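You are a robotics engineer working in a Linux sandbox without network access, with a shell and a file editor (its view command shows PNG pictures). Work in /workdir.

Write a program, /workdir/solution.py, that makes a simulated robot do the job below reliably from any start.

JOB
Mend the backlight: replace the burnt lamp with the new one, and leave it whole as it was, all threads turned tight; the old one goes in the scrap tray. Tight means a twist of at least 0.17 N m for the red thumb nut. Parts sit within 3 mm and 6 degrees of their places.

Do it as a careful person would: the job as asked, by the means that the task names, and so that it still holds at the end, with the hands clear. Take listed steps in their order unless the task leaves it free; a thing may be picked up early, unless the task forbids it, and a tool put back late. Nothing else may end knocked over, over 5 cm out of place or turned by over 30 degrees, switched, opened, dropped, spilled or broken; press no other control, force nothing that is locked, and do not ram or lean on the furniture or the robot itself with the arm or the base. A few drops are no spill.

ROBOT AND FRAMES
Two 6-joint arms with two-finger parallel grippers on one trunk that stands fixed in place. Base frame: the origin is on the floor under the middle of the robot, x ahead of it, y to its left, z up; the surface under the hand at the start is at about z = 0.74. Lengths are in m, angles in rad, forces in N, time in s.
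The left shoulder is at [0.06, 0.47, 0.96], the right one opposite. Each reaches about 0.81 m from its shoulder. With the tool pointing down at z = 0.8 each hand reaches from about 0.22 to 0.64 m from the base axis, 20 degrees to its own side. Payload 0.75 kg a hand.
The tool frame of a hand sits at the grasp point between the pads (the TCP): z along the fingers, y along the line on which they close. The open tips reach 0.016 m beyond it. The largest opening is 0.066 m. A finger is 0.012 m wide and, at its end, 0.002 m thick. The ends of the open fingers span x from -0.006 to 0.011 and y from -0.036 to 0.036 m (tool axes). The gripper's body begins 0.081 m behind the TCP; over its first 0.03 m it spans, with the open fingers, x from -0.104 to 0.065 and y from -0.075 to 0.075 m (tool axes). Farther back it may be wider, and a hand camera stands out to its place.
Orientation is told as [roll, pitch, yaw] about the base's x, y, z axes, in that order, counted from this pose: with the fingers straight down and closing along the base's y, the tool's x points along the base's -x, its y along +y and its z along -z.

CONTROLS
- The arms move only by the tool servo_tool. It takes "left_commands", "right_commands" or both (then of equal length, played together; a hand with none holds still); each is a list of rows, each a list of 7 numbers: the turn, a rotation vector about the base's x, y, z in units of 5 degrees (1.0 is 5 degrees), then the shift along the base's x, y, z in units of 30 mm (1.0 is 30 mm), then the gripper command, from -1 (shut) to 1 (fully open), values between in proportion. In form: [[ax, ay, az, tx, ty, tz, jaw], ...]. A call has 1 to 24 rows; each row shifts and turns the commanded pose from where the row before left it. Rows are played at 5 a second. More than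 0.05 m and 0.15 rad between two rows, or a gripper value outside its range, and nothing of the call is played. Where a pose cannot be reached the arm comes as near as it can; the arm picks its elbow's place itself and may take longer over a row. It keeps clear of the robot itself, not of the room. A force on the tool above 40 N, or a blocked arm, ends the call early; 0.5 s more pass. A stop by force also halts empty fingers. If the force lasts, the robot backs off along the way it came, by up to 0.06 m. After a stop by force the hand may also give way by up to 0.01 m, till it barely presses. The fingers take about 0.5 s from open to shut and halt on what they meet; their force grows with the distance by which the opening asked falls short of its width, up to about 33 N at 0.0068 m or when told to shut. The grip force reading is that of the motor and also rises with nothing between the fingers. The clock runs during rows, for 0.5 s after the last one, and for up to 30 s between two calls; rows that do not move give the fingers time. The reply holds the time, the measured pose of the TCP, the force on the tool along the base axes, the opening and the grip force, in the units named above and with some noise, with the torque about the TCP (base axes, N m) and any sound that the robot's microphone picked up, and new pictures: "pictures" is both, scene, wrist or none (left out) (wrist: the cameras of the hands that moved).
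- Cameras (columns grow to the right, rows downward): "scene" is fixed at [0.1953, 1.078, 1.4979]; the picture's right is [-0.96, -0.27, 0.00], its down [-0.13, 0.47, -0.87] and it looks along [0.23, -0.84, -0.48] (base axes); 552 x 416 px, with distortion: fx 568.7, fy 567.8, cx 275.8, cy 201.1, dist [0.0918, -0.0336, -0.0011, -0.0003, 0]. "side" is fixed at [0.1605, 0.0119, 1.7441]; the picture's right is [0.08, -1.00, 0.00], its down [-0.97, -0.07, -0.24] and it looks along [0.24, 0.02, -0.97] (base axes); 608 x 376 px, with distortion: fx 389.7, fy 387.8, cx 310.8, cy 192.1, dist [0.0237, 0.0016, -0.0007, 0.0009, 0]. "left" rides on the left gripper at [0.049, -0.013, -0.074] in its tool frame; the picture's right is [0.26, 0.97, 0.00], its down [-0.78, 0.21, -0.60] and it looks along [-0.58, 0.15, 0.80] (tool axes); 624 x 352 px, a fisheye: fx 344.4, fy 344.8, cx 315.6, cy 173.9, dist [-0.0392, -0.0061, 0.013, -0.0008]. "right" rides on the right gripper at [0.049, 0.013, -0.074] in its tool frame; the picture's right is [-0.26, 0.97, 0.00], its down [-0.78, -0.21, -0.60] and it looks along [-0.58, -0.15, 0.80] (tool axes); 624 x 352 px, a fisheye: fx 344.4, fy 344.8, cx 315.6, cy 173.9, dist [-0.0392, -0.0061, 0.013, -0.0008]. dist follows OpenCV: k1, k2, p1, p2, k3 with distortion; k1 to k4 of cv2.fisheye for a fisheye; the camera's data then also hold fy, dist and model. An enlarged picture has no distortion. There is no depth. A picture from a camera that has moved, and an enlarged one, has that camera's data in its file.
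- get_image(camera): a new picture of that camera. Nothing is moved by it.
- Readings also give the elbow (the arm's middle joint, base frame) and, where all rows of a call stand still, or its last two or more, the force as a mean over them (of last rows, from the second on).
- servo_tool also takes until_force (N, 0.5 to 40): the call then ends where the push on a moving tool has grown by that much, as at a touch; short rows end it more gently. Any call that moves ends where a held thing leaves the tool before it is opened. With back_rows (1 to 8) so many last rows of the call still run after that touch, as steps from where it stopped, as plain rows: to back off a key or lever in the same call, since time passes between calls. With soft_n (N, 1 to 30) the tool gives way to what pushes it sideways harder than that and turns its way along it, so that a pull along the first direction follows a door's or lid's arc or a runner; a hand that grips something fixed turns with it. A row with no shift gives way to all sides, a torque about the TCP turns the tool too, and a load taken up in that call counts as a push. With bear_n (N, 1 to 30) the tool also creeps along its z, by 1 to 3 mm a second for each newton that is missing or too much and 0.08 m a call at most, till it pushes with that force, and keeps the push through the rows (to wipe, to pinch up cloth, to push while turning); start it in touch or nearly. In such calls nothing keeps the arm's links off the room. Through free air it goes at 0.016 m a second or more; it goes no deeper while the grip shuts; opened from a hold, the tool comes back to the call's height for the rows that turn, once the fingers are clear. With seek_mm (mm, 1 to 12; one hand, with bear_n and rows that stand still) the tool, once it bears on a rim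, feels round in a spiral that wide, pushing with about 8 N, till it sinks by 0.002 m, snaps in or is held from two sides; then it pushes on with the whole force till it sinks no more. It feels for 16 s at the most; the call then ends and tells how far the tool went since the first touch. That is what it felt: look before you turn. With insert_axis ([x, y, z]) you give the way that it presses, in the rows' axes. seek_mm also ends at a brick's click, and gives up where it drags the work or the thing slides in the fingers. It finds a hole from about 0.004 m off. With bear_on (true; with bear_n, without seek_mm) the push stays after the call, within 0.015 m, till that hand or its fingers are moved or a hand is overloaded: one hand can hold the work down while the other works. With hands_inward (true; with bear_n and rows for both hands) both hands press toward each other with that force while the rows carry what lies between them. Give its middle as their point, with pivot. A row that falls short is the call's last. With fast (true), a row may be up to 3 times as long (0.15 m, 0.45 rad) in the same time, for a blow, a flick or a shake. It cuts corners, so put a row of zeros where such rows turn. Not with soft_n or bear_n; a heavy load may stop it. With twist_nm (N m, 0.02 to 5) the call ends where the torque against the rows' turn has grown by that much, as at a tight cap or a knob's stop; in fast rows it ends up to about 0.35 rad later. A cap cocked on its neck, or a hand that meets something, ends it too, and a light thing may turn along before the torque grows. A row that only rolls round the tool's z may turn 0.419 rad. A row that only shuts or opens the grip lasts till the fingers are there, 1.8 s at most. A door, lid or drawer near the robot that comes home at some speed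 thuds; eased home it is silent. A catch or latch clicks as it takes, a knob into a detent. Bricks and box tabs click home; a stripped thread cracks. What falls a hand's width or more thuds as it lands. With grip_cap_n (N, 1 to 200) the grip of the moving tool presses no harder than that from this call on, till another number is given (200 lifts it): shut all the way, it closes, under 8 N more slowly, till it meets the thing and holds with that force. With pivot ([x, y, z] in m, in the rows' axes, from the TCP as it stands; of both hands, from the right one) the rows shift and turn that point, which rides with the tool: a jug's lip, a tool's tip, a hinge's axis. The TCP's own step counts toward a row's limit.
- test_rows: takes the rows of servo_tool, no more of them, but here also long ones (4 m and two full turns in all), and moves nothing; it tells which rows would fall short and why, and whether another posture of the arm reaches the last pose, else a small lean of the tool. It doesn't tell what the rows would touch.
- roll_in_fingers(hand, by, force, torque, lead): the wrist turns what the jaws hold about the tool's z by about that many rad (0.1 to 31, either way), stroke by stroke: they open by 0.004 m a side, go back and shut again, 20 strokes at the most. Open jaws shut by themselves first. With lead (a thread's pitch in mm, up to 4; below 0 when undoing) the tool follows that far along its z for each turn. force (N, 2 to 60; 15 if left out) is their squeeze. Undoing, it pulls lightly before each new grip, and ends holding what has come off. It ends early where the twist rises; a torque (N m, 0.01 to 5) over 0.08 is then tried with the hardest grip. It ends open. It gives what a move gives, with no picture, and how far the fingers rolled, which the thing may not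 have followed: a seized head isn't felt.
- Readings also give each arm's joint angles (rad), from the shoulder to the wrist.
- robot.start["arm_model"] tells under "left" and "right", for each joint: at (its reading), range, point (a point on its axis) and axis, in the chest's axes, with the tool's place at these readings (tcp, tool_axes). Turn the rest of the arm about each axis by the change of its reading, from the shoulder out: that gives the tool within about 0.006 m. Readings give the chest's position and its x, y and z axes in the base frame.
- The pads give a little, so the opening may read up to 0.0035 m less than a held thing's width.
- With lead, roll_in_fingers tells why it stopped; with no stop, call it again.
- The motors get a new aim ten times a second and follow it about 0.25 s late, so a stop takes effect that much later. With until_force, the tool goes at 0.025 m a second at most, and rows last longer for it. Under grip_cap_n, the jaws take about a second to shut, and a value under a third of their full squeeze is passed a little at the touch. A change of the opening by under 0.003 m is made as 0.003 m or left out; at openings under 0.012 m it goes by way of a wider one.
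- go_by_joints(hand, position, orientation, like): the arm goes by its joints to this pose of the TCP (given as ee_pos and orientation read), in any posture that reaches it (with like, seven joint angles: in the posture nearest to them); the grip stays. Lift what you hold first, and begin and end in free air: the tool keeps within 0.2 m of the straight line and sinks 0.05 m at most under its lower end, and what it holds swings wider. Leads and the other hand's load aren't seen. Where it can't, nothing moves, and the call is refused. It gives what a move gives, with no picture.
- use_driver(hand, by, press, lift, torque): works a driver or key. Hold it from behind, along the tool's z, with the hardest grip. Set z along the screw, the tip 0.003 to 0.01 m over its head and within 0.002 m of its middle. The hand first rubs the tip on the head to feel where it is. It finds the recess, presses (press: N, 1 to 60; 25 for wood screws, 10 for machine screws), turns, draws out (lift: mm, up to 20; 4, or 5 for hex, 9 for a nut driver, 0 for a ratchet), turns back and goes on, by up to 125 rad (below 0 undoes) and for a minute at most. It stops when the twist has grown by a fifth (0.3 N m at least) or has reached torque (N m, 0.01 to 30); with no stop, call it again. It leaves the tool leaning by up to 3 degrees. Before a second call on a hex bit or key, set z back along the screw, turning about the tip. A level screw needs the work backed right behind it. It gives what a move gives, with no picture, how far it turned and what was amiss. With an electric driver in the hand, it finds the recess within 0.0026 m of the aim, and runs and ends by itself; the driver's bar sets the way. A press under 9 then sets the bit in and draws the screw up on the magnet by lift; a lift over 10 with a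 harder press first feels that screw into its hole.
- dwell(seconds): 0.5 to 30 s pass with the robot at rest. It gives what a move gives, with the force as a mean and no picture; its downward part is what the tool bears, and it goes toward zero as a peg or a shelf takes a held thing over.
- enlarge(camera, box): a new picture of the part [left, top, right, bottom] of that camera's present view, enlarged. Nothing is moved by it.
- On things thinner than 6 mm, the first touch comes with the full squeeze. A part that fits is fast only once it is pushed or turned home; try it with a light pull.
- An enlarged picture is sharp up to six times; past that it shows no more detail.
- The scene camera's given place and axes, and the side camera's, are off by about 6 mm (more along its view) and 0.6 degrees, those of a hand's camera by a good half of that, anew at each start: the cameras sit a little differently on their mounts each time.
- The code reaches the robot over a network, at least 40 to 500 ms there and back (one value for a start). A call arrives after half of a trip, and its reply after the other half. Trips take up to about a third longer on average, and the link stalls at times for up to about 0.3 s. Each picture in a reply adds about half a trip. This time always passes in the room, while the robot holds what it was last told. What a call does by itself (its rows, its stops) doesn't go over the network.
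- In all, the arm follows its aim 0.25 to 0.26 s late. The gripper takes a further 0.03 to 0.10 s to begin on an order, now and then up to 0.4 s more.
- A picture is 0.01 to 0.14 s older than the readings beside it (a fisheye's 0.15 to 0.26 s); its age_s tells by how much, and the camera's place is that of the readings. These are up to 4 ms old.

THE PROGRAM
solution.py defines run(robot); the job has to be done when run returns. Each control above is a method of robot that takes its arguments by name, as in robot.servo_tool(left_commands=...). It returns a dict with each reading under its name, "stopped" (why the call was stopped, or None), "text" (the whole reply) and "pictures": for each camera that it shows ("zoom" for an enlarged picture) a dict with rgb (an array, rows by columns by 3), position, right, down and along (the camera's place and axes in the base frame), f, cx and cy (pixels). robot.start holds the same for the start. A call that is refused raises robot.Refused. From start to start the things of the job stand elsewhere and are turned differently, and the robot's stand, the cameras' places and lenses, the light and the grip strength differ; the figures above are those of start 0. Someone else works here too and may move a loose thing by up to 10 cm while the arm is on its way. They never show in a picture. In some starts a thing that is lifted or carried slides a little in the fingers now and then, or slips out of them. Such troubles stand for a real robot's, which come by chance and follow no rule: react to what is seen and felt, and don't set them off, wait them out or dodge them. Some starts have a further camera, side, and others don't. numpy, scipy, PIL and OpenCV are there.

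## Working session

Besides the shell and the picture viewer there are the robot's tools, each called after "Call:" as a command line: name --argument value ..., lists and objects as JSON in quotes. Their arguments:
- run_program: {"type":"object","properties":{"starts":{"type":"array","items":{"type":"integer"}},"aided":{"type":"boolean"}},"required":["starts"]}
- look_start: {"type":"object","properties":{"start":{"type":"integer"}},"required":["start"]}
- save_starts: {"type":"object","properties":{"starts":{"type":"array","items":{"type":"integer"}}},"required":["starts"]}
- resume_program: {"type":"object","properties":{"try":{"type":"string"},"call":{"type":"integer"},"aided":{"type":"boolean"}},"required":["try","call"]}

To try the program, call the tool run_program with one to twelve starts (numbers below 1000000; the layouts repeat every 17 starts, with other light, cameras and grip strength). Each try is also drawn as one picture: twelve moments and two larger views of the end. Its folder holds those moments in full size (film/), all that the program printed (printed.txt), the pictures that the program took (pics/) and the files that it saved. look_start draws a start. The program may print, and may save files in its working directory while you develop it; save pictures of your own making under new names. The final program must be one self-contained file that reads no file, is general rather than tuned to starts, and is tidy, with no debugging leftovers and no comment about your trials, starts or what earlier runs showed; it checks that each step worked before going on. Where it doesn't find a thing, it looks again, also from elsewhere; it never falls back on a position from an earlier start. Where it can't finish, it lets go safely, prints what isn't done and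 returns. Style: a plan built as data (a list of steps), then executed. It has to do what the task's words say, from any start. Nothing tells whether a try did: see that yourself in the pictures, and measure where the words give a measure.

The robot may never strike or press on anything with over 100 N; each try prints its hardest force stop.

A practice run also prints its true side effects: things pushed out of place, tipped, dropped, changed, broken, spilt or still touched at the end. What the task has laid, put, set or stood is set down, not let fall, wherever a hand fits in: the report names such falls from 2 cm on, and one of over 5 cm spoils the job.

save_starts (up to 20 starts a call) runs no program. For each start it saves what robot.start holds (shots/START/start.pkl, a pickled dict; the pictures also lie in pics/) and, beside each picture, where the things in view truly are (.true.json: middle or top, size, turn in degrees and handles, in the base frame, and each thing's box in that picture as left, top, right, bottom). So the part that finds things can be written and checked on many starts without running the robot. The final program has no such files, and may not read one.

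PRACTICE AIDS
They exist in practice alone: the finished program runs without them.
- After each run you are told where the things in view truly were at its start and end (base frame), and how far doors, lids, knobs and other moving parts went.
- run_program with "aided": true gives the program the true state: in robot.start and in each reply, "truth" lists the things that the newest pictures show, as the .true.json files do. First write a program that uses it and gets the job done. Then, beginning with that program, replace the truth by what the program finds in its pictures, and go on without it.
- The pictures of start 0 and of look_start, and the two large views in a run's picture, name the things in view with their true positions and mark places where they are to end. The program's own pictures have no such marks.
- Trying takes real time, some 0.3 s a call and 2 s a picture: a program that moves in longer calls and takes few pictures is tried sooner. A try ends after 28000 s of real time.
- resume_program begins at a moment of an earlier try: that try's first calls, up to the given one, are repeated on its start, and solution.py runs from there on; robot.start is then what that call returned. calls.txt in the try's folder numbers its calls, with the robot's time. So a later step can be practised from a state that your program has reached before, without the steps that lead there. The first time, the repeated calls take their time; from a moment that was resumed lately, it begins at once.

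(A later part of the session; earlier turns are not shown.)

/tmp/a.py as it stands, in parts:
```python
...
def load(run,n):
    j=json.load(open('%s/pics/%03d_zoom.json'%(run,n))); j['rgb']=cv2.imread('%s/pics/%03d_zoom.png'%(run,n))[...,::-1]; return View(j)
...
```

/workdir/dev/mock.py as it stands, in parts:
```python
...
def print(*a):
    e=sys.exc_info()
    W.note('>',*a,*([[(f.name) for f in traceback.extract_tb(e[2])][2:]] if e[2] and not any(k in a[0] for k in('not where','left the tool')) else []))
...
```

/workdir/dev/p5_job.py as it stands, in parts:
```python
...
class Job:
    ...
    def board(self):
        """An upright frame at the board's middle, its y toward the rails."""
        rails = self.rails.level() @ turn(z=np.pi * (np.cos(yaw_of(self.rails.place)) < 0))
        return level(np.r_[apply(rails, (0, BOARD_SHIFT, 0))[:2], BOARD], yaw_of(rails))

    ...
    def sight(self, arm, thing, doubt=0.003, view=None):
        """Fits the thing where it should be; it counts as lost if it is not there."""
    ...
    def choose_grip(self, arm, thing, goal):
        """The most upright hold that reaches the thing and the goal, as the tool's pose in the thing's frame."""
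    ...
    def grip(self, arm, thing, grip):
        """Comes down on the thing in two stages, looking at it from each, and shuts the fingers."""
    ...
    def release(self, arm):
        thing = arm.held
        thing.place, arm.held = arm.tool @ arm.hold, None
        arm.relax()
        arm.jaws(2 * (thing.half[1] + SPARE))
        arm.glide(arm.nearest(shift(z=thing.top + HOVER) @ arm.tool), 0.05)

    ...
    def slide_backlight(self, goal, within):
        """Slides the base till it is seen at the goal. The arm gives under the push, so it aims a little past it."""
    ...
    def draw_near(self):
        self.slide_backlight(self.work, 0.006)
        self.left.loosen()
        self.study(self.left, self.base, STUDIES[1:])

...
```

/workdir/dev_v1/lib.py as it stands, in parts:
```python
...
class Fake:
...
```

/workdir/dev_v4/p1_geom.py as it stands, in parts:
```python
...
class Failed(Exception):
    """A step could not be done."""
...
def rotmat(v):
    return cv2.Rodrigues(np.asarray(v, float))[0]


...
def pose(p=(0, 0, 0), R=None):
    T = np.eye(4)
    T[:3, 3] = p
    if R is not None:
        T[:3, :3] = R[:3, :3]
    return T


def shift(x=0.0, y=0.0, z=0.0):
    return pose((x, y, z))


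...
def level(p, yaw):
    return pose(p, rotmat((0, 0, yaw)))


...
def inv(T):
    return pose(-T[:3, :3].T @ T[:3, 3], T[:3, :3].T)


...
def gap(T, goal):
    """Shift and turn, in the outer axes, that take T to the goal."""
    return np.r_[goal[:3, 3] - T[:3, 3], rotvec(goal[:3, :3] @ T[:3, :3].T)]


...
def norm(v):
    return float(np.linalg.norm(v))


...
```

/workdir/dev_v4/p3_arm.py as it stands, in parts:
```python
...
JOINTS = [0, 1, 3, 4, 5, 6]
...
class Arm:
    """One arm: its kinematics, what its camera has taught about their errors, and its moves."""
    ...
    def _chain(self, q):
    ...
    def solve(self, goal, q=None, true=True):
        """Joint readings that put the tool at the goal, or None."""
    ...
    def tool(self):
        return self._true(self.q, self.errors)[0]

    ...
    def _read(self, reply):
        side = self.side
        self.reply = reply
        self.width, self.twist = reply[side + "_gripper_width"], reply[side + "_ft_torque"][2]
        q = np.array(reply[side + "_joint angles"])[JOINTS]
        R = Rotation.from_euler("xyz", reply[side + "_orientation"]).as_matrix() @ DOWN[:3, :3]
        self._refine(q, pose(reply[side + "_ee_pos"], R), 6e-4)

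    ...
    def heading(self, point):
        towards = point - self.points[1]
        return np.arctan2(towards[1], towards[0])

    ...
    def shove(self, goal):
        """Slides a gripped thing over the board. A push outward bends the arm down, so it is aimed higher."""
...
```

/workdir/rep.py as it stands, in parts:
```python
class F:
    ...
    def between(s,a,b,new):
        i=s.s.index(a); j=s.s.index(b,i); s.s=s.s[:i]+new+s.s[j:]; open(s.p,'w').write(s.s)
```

```bash
cd /workdir && sed -i '131s/$/; s.eye=inv(guess)[:3,3]/' dev/mock.py && cat > dev/a42.py <<'EOF'
import sys
exec(open('/workdir/dev/lib.py').read())
st,calls=pickle.load(open(sys.argv[1]+'/calls.pkl','rb')); lo,hi=int(sys.argv[2]),int(sys.argv[3]); every=int(sys.argv[4])
a=Arm(Fake(st),'left'); c=a.q; T=None; acc=[]
for i,(n,k,r) in enumerate(calls,1):
    if n=='go_by_joints' and k['hand']=='left': c=np.array(k['like'])[JOINTS]; T=a._chain(c)[0]
    elif n=='servo_tool' and 'left_commands' in k and T is not None:
        for row in k['left_commands']:
            if any(row[:6]):
                T=pose(T[:3,3]+0.03*np.array(row[3:6]),rotmat(np.radians(5)*np.array(row[:3]))@T[:3,:3]); c=a.solve(T,c,False)
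        a._read(r); off=(a.q-c)*1000; acc.append(off)
        if lo<=i<=hi and every==1: print(i,len(k['left_commands']),off.round(0).astype(int).tolist(),'q',a.q.round(2).tolist(),'z %.0f'%(r['left_ee_pos'][2]*1000),r['left_ft_force'],[l for l in r['text'].split('\n') if 'short' in l or 'reach' in l][:1])
    if every>1 and i%every==0 and acc: print(i,np.median(acc,0).round(0).astype(int).tolist(),end='; '); acc=[]
EOF
python3 dev/a42.py runs/062_start48 0 0 40; echo; python3 dev/a42.py runs/062_start48 700 790 1
```

```text
40 [1, 11, 16, 0, -2, 0]; 80 [-1, 4, 16, -2, -2, 1]; 120 [0, 8, 10, -1, 2, -1]; 160 [-1, 26, 7, -2, -1, 1]; 200 [-3, 13, 1, 0, 3, -3]; 240 [-2, 15, 2, 1, 3, -2]; 280 [-4, 21, 3, 1, 3, -2]; 320 [-2, 21, 1, 0, 3, 0]; 360 [-2, 27, 5, 1, 1, -1]; 400 [0, 20, 8, -1, -2, 1]; 440 [-2, 6, -4, 0, 7, 1]; 480 [0, 13, 7, -1, -1, 2]; 520 [1, 10, 5, -2, 4, 2]; 560 [-5, 10, -1, -3, 4, 3]; 600 [-5, 18, 2, 1, 0, -2]; 640 [-4, 17, 1, 0, 3, -1]; 680 [-2, 17, 0, 2, 5, 0]; 720 [-2, 9, 7, 1, 3, 9]; 760 [-5, 23, 9, -1, 1, 1]; 800 [-6, 23, 14, 1, -2, -1]; 840 [-5, 20, 19, -1, -3, 1]; 880 [-4, 20, 18, 1, -2, 1]; 920 [-2, 19, 15, 3, -3, 10]; 960 [-2, 18, 18, 2, 0, 5]; 1000 [-6, 21, 19, 1, -7, 2]; 1040 [-1, 17, 22, 0, -5, -1]; 
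700 1 [-1, 9, 7, 1, 2, 8] q [0.74, 0.43, 1.76, 0.01, 0.92, -0.82] z 834 [-4.8, 3.1, 0.6] []
701 1 [0, 9, 6, 1, 4, 13] q [0.74, 0.43, 1.76, 0.01, 0.92, -1.16] z 834 [-3.5, 3.0, 1.8] []
702 1 [1, 9, 7, 0, 3, 18] q [0.74, 0.43, 1.76, 0.01, 0.92, -1.43] z 834 [-4.1, 2.4, 3.5] []
703 1 [0, 9, 7, 1, 4, 18] q [0.74, 0.43, 1.76, 0.01, 0.92, -1.68] z 834 [-4.5, 3.4, 2.9] []
704 1 [0, 9, 7, 1, 5, 26] q [0.74, 0.43, 1.76, 0.01, 0.92, -1.96] z 834 [-4.9, 2.5, 3.3] []
705 1 [0, 9, 6, 1, 6, 19] q [0.74, 0.43, 1.76, 0.01, 0.92, -1.97] z 834 [-6.6, 4.3, 0.6] []
706 1 [-2, 9, 7, 3, 5, 26] q [0.74, 0.43, 1.76, 0.02, 0.92, -2.17] z 833 [-4.0, 1.0, 5.1] []
707 1 [-2, 9, 7, 3, 5, 21] q [0.74, 0.43, 1.76, 0.02, 0.92, -2.18] z 833 [-3.1, 0.5, 4.8] []
708 1 [-2, 10, 7, 4, 5, 39] q [0.74, 0.43, 1.76, 0.02, 0.92, -2.28] z 833 [-1.8, 0.7, 3.3] []
709 1 [-2, 9, 7, 4, 5, 31] q [0.74, 0.43, 1.76, 0.02, 0.92, -2.29] z 833 [-5.8, 3.7, 1.0] []
710 1 [-2, 10, 6, 4, 5, 37] q [0.74, 0.43, 1.76, 0.02, 0.92, -2.35] z 833 [-2.1, 0.6, 4.0] []
711 1 [-2, 9, 7, 3, 5, 31] q [0.74, 0.43, 1.76, 0.02, 0.92, -2.36] z 833 [-2.4, -0.9, 3.8] []
712 1 [-1, 17, 6, 1, 3, -2] q [0.74, 0.43, 1.76, 0.02, 0.92, -2.36] z 833 [-4.4, 2.6, -2.9] []
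713 3 [-6, 16, 7, 0, 2, -4] q [0.73, 0.43, 1.76, 0.02, 0.92, -2.36] z 834 [-1.4, 0.6, -1.3] []
714 3 [-3, 28, 15, 2, -6, 0] q [0.73, 0.36, 1.73, 0.02, 1.02, -2.36] z 871 [-0.5, 0.0, -4.4] []
715 24 [-6, 6, 15, -2, -2, 2] q [0.74, 0.66, 1.2, 0.01, 1.25, 0.32] z 874 [-8.9, 8.3, -0.6] []
716 5 [-8, 4, 17, 1, -3, -5] q [0.74, 0.72, 1.09, 0.01, 1.3, 0.74] z 875 [-9.7, 8.1, -0.9] []
717 4 [-9, 7, -4, 1, 10, -4] q [0.74, 0.77, 1.13, 0.01, 1.21, 0.74] z 836 [1.4, -1.1, 2.2] []
718 1 [-9, 7, -3, 1, 9, -4] q [0.74, 0.77, 1.13, 0.01, 1.2, 0.74] z 836 [1.2, -1.1, 2.7] []
720 3 [-9, 8, -2, 1, 9, -3] q [0.74, 0.77, 1.13, 0.01, 1.2, 0.74] z 836 [2.0, -0.8, 2.5] []
721 5 [-9, 11, -13, 1, 15, -3] q [0.75, 0.84, 1.16, 0.01, 1.11, 0.74] z 794 [2.7, -2.0, 3.2] []
722 1 [-8, 11, -10, 1, 14, -2] q [0.75, 0.84, 1.16, 0.01, 1.11, 0.74] z 793 [2.5, -2.1, 3.6] []
724 1 [-4, 26, 5, -3, 3, 5] q [0.75, 0.84, 1.16, 0.01, 1.12, 0.75] z 793 [0.3, 0.3, -1.9] []
725 4 [-4, 13, -9, -1, 19, 5] q [0.75, 0.88, 1.17, 0.01, 1.07, 0.74] z 770 [-2.8, 2.1, 2.5] []
726 1 [-2, 26, 9, 1, 1, 1] q [0.75, 0.88, 1.17, 0.01, 1.07, 0.74] z 769 [-3.6, 2.7, -2.5] []
727 3 [-1, 26, 8, -1, 3, 2] q [0.75, 0.88, 1.17, 0.01, 1.07, 0.74] z 770 [2.6, -3.2, 0.1] []
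728 4 [-1, 40, 10, -2, 1, 1] q [0.75, 0.85, 1.17, 0.01, 1.1, 0.74] z 786 [0.4, -1.0, -5.0] []
729 1 [-1, 39, 10, -1, 3, 1] q [0.75, 0.85, 1.17, 0.01, 1.1, 0.74] z 786 [-0.4, 0.1, -5.2] []
731 7 [-1, 40, 13, 2, 0, 2] q [0.75, 0.72, 1.09, 0.01, 1.31, 0.74] z 874 [0.8, -0.7, -5.3] []
732 6 [-3, 35, 7, -2, -4, 6] q [0.93, 0.68, 1.16, 0.02, 1.26, 0.39] z 875 [5.1, -7.8, -3.3] []
733 2 [1, 2, 7, -2, -3, 1] q [0.93, 0.7, 1.18, 0.02, 1.22, 0.4] z 861 [1.3, -1.6, 2.9] []
734 1 [1, 2, 7, -1, -3, 1] q [0.93, 0.7, 1.18, 0.02, 1.22, 0.4] z 860 [2.0, -1.2, 3.2] []
736 2 [-3, 36, 0, -1, 7, 4] q [0.91, 0.69, 1.21, 0.02, 1.19, 0.37] z 854 [8.1, -11.5, -2.2] []
737 1 [-7, 24, 3, -1, 2, -3] q [0.91, 0.69, 1.22, 0.02, 1.19, 0.38] z 853 [4.4, -4.6, -1.0] []
738 1 [-7, 23, 5, -3, 3, 5] q [0.91, 0.69, 1.22, 0.02, 1.19, 0.37] z 853 [-3.7, 4.7, -2.8] []
739 1 [-6, 23, 7, -4, 5, 0] q [0.91, 0.69, 1.22, 0.02, 1.19, 0.38] z 853 [2.1, -3.2, 0.0] []
740 1 [-6, 23, 8, -4, -1, 10] q [0.91, 0.69, 1.22, 0.02, 1.18, 0.38] z 854 [4.2, -5.8, -0.8] []
741 1 [-6, 23, 12, -3, -1, 9] q [0.91, 0.69, 1.22, 0.02, 1.19, 0.38] z 854 [-0.9, 2.7, -2.1] []
742 1 [-6, 23, 11, -4, -1, 7] q [0.91, 0.69, 1.22, 0.02, 1.19, 0.38] z 854 [0.7, -1.3, -2.0] []
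743 1 [-6, 23, 11, -4, -1, 2] q [0.91, 0.69, 1.22, 0.02, 1.19, 0.38] z 854 [3.1, -4.2, -1.0] []
744 1 [-5, 23, 9, 1, 1, -3] q [0.91, 0.69, 1.22, 0.02, 1.19, 0.38] z 854 [2.1, -2.4, -1.4] []
745 1 [-5, 23, 9, 1, 1, -3] q [0.91, 0.69, 1.22, 0.02, 1.19, 0.38] z 854 [1.7, -2.1, -2.0] []
747 1 [-6, 24, 11, 2, -1, 0] q [0.91, 0.69, 1.22, 0.02, 1.18, 0.38] z 854 [4.2, -4.0, -0.8] []
748 1 [-6, 23, 11, 0, -1, 5] q [0.91, 0.69, 1.22, 0.02, 1.19, 0.38] z 855 [0.0, 0.3, -1.8] []
749 1 [-6, 23, 9, 2, -1, -6] q [0.91, 0.69, 1.22, 0.02, 1.19, 0.38] z 855 [0.1, -0.4, -2.4] []
750 1 [-2, 23, 6, 0, 2, 2] q [0.91, 0.69, 1.22, 0.02, 1.19, 0.38] z 855 [-0.9, -0.8, -0.9] []
751 4 [-3, 4, 7, 1, 3, 0] q [0.91, 0.72, 1.22, 0.02, 1.19, 0.38] z 839 [-3.6, 4.2, 2.5] []
752 1 [-3, 4, 7, 1, 2, 0] q [0.91, 0.72, 1.22, 0.02, 1.19, 0.38] z 839 [-2.9, 4.3, 3.1] []
754 2 [-3, 41, 12, -1, 1, 0] q [0.91, 0.72, 1.21, 0.02, 1.2, 0.38] z 843 [0.6, -0.8, -5.6] []
755 1 [-3, 40, 12, -2, 0, 0] q [0.91, 0.71, 1.21, 0.02, 1.2, 0.38] z 843 [-0.2, -0.3, -5.0] []
757 2 [-9, 4, 20, -1, 3, -6] q [0.92, 0.72, 1.19, 0.02, 1.19, 0.39] z 844 [-6.2, 9.1, 1.6] []
758 1 [-9, 24, 14, 0, 2, -3] q [0.92, 0.72, 1.19, 0.02, 1.2, 0.39] z 846 [-1.3, 3.0, -1.8] []
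759 1 [-7, 24, 14, 0, 6, 1] q [0.92, 0.72, 1.19, 0.02, 1.2, 0.39] z 846 [-0.7, 1.6, -1.4] []
760 1 [-7, 24, 14, -4, -6, 4] q [0.92, 0.72, 1.19, 0.02, 1.18, 0.38] z 846 [7.4, -9.4, -1.8] []
761 1 [-7, 24, 14, 0, -9, -4] q [0.92, 0.72, 1.18, 0.02, 1.18, 0.39] z 846 [2.0, -2.1, -2.1] []
762 1 [-6, 24, 14, 0, -8, 2] q [0.92, 0.72, 1.18, 0.02, 1.19, 0.39] z 846 [2.2, -2.0, -1.8] []
763 1 [-6, 23, 14, 2, -5, 4] q [0.92, 0.72, 1.18, 0.02, 1.19, 0.38] z 846 [0.2, -1.7, -2.8] []
764 1 [-6, 23, 14, 2, -3, 3] q [0.92, 0.72, 1.18, 0.02, 1.19, 0.38] z 847 [-0.9, 1.0, -2.5] []
766 1 [-6, 25, 11, 1, 5, -7] q [0.92, 0.72, 1.18, 0.02, 1.2, 0.38] z 847 [-1.8, 2.3, -2.8] []
767 1 [-5, 23, 10, 0, 8, -4] q [0.92, 0.72, 1.18, 0.02, 1.2, 0.39] z 847 [-2.9, 2.8, -2.8] []
768 1 [-3, 24, 8, -3, 9, -1] q [0.92, 0.72, 1.18, 0.02, 1.2, 0.39] z 847 [-2.0, 3.0, -1.0] []
769 1 [-3, 24, 7, -2, 7, 1] q [0.92, 0.72, 1.18, 0.02, 1.19, 0.39] z 847 [4.3, -5.8, -0.2] []
770 1 [-1, 23, 9, 0, 0, -1] q [0.92, 0.72, 1.18, 0.02, 1.19, 0.38] z 847 [7.9, -10.8, -1.3] []
771 4 [-2, -14, 11, 0, -3, 0] q [0.92, 0.73, 1.19, 0.02, 1.19, 0.38] z 843 [-1.8, 3.6, 11.3] []
772 1 [-2, -14, 11, 0, -3, 0] q [0.92, 0.73, 1.19, 0.02, 1.19, 0.38] z 843 [-2.0, 2.6, 11.3] []
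775 16 [-1, -8, 1, -4, 5, 6] q [0.92, 0.74, 1.18, 0.01, 1.2, 0.39] z 842 [2.1, -2.2, 12.0] []
776 1 [-1, -7, 1, -4, 4, 6] q [0.92, 0.74, 1.18, 0.01, 1.2, 0.39] z 842 [3.2, -3.4, 12.7] []
778 2 [-1, 31, 22, 1, -9, 4] q [0.92, 0.72, 1.18, 0.01, 1.2, 0.39] z 851 [2.0, -2.5, -4.2] []
779 1 [-1, 30, 22, 1, -9, 4] q [0.92, 0.72, 1.18, 0.01, 1.2, 0.39] z 852 [2.0, -2.6, -3.2] []
781 1 [-7, 35, 6, 1, 2, 1] q [0.92, 0.71, 1.2, 0.02, 1.19, 0.38] z 850 [9.3, -12.1, -1.8] []
782 1 [-7, 23, 16, 4, -2, -2] q [0.92, 0.71, 1.2, 0.02, 1.19, 0.39] z 850 [3.4, -4.5, -2.1] []
783 1 [-7, 24, 15, 4, -2, 6] q [0.92, 0.71, 1.2, 0.02, 1.19, 0.39] z 850 [2.5, -3.7, -2.7] []
784 1 [-7, 23, 15, 4, -2, -6] q [0.92, 0.71, 1.2, 0.02, 1.19, 0.39] z 850 [2.7, -4.4, -1.6] []
785 1 [-7, 23, 16, 3, -3, -6] q [0.92, 0.71, 1.2, 0.02, 1.19, 0.39] z 850 [1.8, -4.8, -1.6] []
786 1 [-7, 23, 16, 3, -3, -3] q [0.92, 0.71, 1.2, 0.02, 1.19, 0.39] z 850 [-1.0, 0.6, -3.0] []
787 1 [-7, 24, 15, 3, -2, -2] q [0.92, 0.71, 1.2, 0.02, 1.19, 0.39] z 850 [-0.7, 1.6, -2.3] []
788 1 [-7, 23, 14, 3, -2, -2] q [0.92, 0.71, 1.2, 0.02, 1.19, 0.39] z 851 [-0.2, 0.3, -3.3] []
789 1 [-7, 23, 14, 3, -2, -2] q [0.92, 0.71, 1.2, 0.02, 1.19, 0.39] z 851 [0.9, -1.4, -2.7] []
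790 1 [-7, 23, 14, 3, -2, -1] q [0.92, 0.71, 1.2, 0.02, 1.19, 0.39] z 851 [1.2, -2.5, -2.5] []
```

```bash
cd /workdir && python3 - <<'EOF'
from rep import F
f=F('p5_job.py')
f.between('    def slide_backlight(','    def draw_near(','''    def slide_backlight(self, goal, within):
        arm = self.left
        for allowed in [within] * 5 + [1.5 * within, 0.01]:
            miss = gap(self.base.level(), goal)
            if norm(miss[:2]) < allowed and abs(miss[5]) < 12 * allowed:
                return
            self.grip(arm, self.base, self.choose_grip(arm, self.base, goal))
            arm.shove(shift(z=self.base.place[2, 3] - goal[2, 3]) @ goal @ inv(arm.hold))
            self.release(arm)
            self.sight(arm, self.base, 0.004)
        raise Failed("the backlight does not stay where it is put")

''')
f=F('p3_arm.py')
f('''        """Slides a gripped thing over the board. A push outward bends the arm down, so it is aimed higher."""
        way = goal[:2, 3] - self.tool[:2, 3]
        rise = 0.012 * max(np.cos(np.arctan2(way[1], way[0]) - self.heading(goal[:3, 3])), 0)
''','''        """Slides a gripped thing over the board. Pushing outward the arm bends down, sideways it lags: both are allowed for."""
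        axes = rotmat((0, 0, self.heading(goal[:3, 3])))
        outward, sideways, _ = (goal - self.tool)[:3, 3] @ axes
        rise = 0.012 * max(np.cos(np.arctan2(sideways, outward)), 0)
        goal = pose(axes[:, 1] * np.clip(sideways, -0.0022, 0.0022)) @ goal
''')
EOF
diff <(cat dev_v4/p[1-5]_*.py) <(cat dev/p1_geom.py dev/p2_vis.py dev/p3_arm.py dev/p4_shapes.py dev/p5_job.py); awk 'length>130' dev/p[1-5]_*.py | wc -l; time python3 dev/mock.py 0 5 1 2>&1 | tail -3 | cut -c1-200
```

```text
107c107
<     "tan": lambda r, g, b: 2.4 * (r - g) - 0.8 * (g - b),
---
>     "tan": lambda r, g, b: 2.4 * (r - g) - 0.8 * (g - b) - 1.5 * np.maximum(g - b - 0.35, 0),
220c220
<         self.cues = {}
---
>         self.cues, self.eye = {}, inv(guess)[:3, 3]
243c243,245
<         edges = self.outline(inv(T)[:3, 3])
---
>         if norm(inv(T)[:3, 3] - self.eye) > 0.003:  # not sooner, or an edge right under the eye would come and go
>             self.eye = inv(T)[:3, 3]
>         edges = self.outline(self.eye)
654,656c656,660
<         """Slides a gripped thing over the board. A push outward bends the arm down, so it is aimed higher."""
<         way = goal[:2, 3] - self.tool[:2, 3]
<         rise = 0.012 * max(np.cos(np.arctan2(way[1], way[0]) - self.heading(goal[:3, 3])), 0)
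---
>         """Slides a gripped thing over the board. Pushing outward the arm bends down, sideways it lags: both are allowed for."""
>         axes = rotmat((0, 0, self.heading(goal[:3, 3])))
>         outward, sideways, _ = (goal - self.tool)[:3, 3] @ axes
>         rise = 0.012 * max(np.cos(np.arctan2(sideways, outward)), 0)
>         goal = pose(axes[:, 1] * np.clip(sideways, -0.0022, 0.0022)) @ goal
957,958c961,963
<         held = (self.left.held, self.right.held, apart_from)
<         return [t for t in self.things if t.place is not None and not (t.mounted or t.lost or t in held)]
---
>         """The things that lie about; a large one that was missed counts where it was last seen."""
>         gone = [self.left.held, self.right.held, apart_from] + [t for t in self.things if t.lost and t.seat is not None]
>         return [t for t in self.things if t.place is not None and not (t.mounted or t in gone)]
1289c1294
<         for allowed in [within] * 4 + [0.01]:
---
>         for allowed in [within] * 5 + [1.5 * within, 0.01]:
1291c1296
<             if norm(miss[:2]) < allowed and abs(miss[5]) < 10 * allowed:
---
>             if norm(miss[:2]) < allowed and abs(miss[5]) < 12 * allowed:
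1306c1311
<         self.slide_backlight(self.home, 0.002)
---
>         self.slide_backlight(self.home, 0.0017)
0
    #436 scrap_lamp: > put the burnt lamp in the scrap tray: the left hand was stopped: left the tool
    #471 scrap_lamp: slip burnt (333.5 18.9 748.0|-24.0 t0.0)
    #471 scrap_lamp: > put the burnt lamp in the scrap tray: the right hand was stopped: left the tool
real	0m37.837s
user	1m3.334s
sys	0m0.082s
```

```bash
cd /workdir && python3 - <<'EOF'
from rep import F
F('p3_arm.py')('''"""Slides a gripped thing over the board. Pushing outward the arm bends down, sideways it lags: both are allowed for."""''','''"""Slides a gripped thing over the board; the arm bends down under a push outward and lags in one sideways."""''')
EOF
python3 dev/mock.py 0 8 1 2>&1 | grep -v "^   " | cut -c1-150; cat dev/p1_geom.py dev/p2_vis.py dev/p3_arm.py dev/p4_shapes.py dev/p5_job.py > solution.py && python3 -m py_compile solution.py && cp solution.py dev/final_v5.py && rm -rf dev_v5 && mkdir dev_v5 && cp dev/p[1-5]_*.py dev_v5/ && wc solution.py; grep -nE "open\(|pickle|truth|VERBOSE" solution.py
```

```text
== 0 OK 972
== 1 OK 809
== 2 OK 923
== 3 OK 913
== 4 OK 955
== 5 OK 1050
== 6 OK 880
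== 7 OK 919
 1637  9544 78470 solution.py
```

Call:
run_program --starts '[53,54,56,57]'

```text
start 53: the program ran to its end; ended at 737 s after 436 calls; force stops 0; side effects: none; picture: runs/063_start53/film.png
truly, at the start (base frame, m): new lamp middle [0.342, -0.13, 0.753], turned -7.0 degrees; white reflector middle [0.475, 0.14, 0.774], turned -90.0 degrees; blue diffuser frame middle [0.475, 0.14, 0.788], turned -90.0 degrees; opal pane middle [0.475, 0.14, 0.796], turned -90.0 degrees; wooden field frame middle [0.475, 0.14, 0.806], turned -90.0 degrees; red thumb nut middle [0.475, 0.208, 0.819], turned -90.0 degrees; red thumb nut middle [0.475, 0.072, 0.819], turned -90.0 degrees; scrap tray top [0.52, -0.095, 0.752], turned 90.0 degrees; scrap tray middle [0.52, -0.095, 0.76], turned -90.0 degrees; backlight base middle [0.475, 0.14, 0.786], turned -90.0 degrees; repair kit board middle [0.45, 0.14, 0.748], turned -90.0 degrees
truly, at the end (base frame, m): new lamp middle [0.319, 0.175, 0.753], turned -88.0 degrees; white reflector middle [0.445, 0.376, 0.766], turned -90.0 degrees; blue diffuser frame middle [0.445, 0.376, 0.78], turned -90.0 degrees; opal pane middle [0.445, 0.376, 0.788], turned -90.0 degrees; wooden field frame middle [0.445, 0.376, 0.798], turned -90.0 degrees; red thumb nut middle [0.359, 0.27, 0.755], turned -42.0 degrees; red thumb nut middle [0.357, 0.078, 0.755], turned -55.0 degrees; burnt lamp middle [0.346, -0.01, 0.753], turned 3.0 degrees; scrap tray top [0.52, -0.095, 0.752], turned 90.0 degrees; scrap tray middle [0.52, -0.095, 0.76], turned -90.0 degrees; backlight leaflet middle [0.748, 0.088, 0.873], turned -81.0 degrees; repair kit board middle [0.45, 0.14, 0.748], turned -90.0 degrees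; backlight base middle [0.442, 0.173, 0.786], turned -90.0 degrees
put the burnt lamp in the scrap tray: the left hand was stopped: stopped in row 13 (left hand): the held thing left the tool; the commanded pose is now the measured one
put the burnt lamp in the scrap tray: the left hand was stopped: stopped in row 6 (left hand): the held thing left the tool; the commanded pose is now the measured one
put the burnt lamp in the scrap tray: the burnt lamp is out of the left hand's reach
put the burnt lamp in the scrap tray: the burnt lamp is out of the left hand's reach
put the burnt lamp in the scrap tray: the burnt lamp is out of the left hand's reach
put the burnt lamp in the scrap tray: the burnt lamp is out of the left hand's reach
put the burnt lamp in the scrap tray: the burnt lamp is out of the left hand's reach
put the burnt lamp in the scrap tray: the burnt lamp is out of the left hand's reach
Not done: put the burnt lamp in the scrap tray; set the new lamp on its pins; put the frames back on the studs; put the near thumb nut on its stud; screw it down tight; put the far thumb nut on its stud; screw it down tight; slide the backlight back to its place; clear the hands

start 54: the program ran to its end; ended at 1267 s after 846 calls; force stops 0; side effects: none; picture: runs/063_start54/film.png
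truly, at the start (base frame, m): new lamp middle [0.298, 0.023, 0.753], turned -99.0 degrees; white reflector middle [0.425, 0.14, 0.774], turned -90.0 degrees; blue diffuser frame middle [0.425, 0.14, 0.788], turned -90.0 degrees; opal pane middle [0.425, 0.14, 0.796], turned -90.0 degrees; wooden field frame middle [0.425, 0.14, 0.806], turned -90.0 degrees; red thumb nut middle [0.425, 0.208, 0.819], turned -90.0 degrees; red thumb nut middle [0.425, 0.072, 0.819], turned -90.0 degrees; scrap tray top [0.47, -0.095, 0.752], turned 90.0 degrees; scrap tray middle [0.47, -0.095, 0.76], turned -90.0 degrees; backlight base middle [0.425, 0.14, 0.786], turned -90.0 degrees; repair kit board middle [0.4, 0.14, 0.748], turned -90.0 degrees; backlight leaflet middle [0.686, 0.075, 0.873], turned -91.0 degrees
truly, at the end (base frame, m): new lamp middle [0.424, 0.14, 0.769], turned -89.0 degrees; white reflector middle [0.425, 0.141, 0.774], turned -89.0 degrees; blue diffuser frame middle [0.424, 0.14, 0.788], turned -89.0 degrees; opal pane middle [0.424, 0.14, 0.796], turned -89.0 degrees; wooden field frame middle [0.424, 0.14, 0.806], turned -89.0 degrees; red thumb nut middle [0.423, 0.208, 0.819], turned -95.0 degrees; red thumb nut middle [0.425, 0.072, 0.819], turned -94.0 degrees; burnt lamp middle [0.47, -0.094, 0.757], turned 89.0 degrees; scrap tray top [0.47, -0.095, 0.752], turned 90.0 degrees; backlight base middle [0.424, 0.14, 0.786], turned -89.0 degrees; repair kit board middle [0.4, 0.14, 0.748], turned -90.0 degrees; scrap tray middle [0.47, -0.095, 0.76], turned -90.0 degrees
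The backlight is mended.

start 56: the program ran to its end; ended at 1454 s after 888 calls; force stops 0; side effects: none; picture: runs/063_start56/film.png
truly, at the start (base frame, m): new lamp middle [0.332, -0.128, 0.753], turned -9.0 degrees; white reflector middle [0.475, 0.04, 0.774], turned -90.0 degrees; blue diffuser frame middle [0.475, 0.04, 0.788], turned -90.0 degrees; opal pane middle [0.475, 0.04, 0.796], turned -90.0 degrees; wooden field frame middle [0.475, 0.04, 0.806], turned -90.0 degrees; red thumb nut middle [0.475, 0.108, 0.819], turned -90.0 degrees; red thumb nut middle [0.475, -0.028, 0.819], turned -90.0 degrees; scrap tray top [0.491, -0.179, 0.752], turned -85.0 degrees; repair kit board middle [0.45, 0.04, 0.748], turned -90.0 degrees; backlight base middle [0.475, 0.04, 0.786], turned -90.0 degrees; scrap tray middle [0.491, -0.179, 0.76], turned 95.0 degrees; backlight leaflet middle [0.747, 0.069, 0.873], turned -86.0 degrees
truly, at the end (base frame, m): new lamp middle [0.474, 0.039, 0.769], turned -90.0 degrees; white reflector middle [0.474, 0.039, 0.774], turned -90.0 degrees; blue diffuser frame middle [0.474, 0.039, 0.788], turned -90.0 degrees; opal pane middle [0.474, 0.039, 0.796], turned -90.0 degrees; wooden field frame middle [0.474, 0.039, 0.806], turned -90.0 degrees; red thumb nut middle [0.474, 0.108, 0.819], turned -112.0 degrees; red thumb nut middle [0.474, -0.028, 0.819], turned -111.0 degrees; burnt lamp middle [0.492, -0.176, 0.757], turned -85.0 degrees; scrap tray top [0.491, -0.179, 0.752], turned -85.0 degrees; scrap tray middle [0.491, -0.179, 0.76], turned 95.0 degrees; repair kit board middle [0.45, 0.04, 0.748], turned -90.0 degrees; backlight base middle [0.474, 0.04, 0.786], turned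 -90.0 degrees
set the new lamp on its pins: the new lamp has sunk in the fingers
set the new lamp on its pins: the left hand was stopped: stopped in row 1 (left hand): the held thing left the tool; the commanded pose is now the measured one
The backlight is mended.

start 57: the program ran to its end; ended at 1258 s after 1054 calls; force stops 0; side effects: none; picture: runs/063_start57/film.png
truly, at the start (base frame, m): new lamp middle [0.336, -0.08, 0.753], turned 138.0 degrees; white reflector middle [0.475, 0.04, 0.774], turned -90.0 degrees; blue diffuser frame middle [0.475, 0.04, 0.788], turned -90.0 degrees; opal pane middle [0.475, 0.04, 0.796], turned -90.0 degrees; wooden field frame middle [0.475, 0.04, 0.806], turned -90.0 degrees; red thumb nut middle [0.475, 0.108, 0.819], turned -90.0 degrees; red thumb nut middle [0.475, -0.028, 0.819], turned -90.0 degrees; scrap tray top [0.52, -0.195, 0.752], turned 90.0 degrees; repair kit board middle [0.45, 0.04, 0.748], turned -90.0 degrees; backlight base middle [0.475, 0.04, 0.786], turned -90.0 degrees; scrap tray middle [0.52, -0.195, 0.76], turned -90.0 degrees; backlight leaflet middle [0.742, 0.015, 0.873], turned -85.0 degrees
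truly, at the end (base frame, m): new lamp middle [0.474, 0.041, 0.769], turned 91.0 degrees; white reflector middle [0.474, 0.04, 0.774], turned -90.0 degrees; blue diffuser frame middle [0.474, 0.04, 0.788], turned -90.0 degrees; opal pane middle [0.474, 0.04, 0.796], turned -90.0 degrees; wooden field frame middle [0.474, 0.04, 0.806], turned -90.0 degrees; red thumb nut middle [0.474, 0.109, 0.819], turned -58.0 degrees; red thumb nut middle [0.475, -0.027, 0.819], turned -119.0 degrees; burnt lamp middle [0.521, -0.196, 0.757], turned -90.0 degrees; scrap tray top [0.521, -0.195, 0.752], turned 90.0 degrees; scrap tray middle [0.521, -0.195, 0.76], turned -90.0 degrees; repair kit board middle [0.451, 0.04, 0.748], turned -90.0 degrees; backlight base middle [0.474, 0.041, 0.786], turned -90.0 degrees
The backlight is mended.
```

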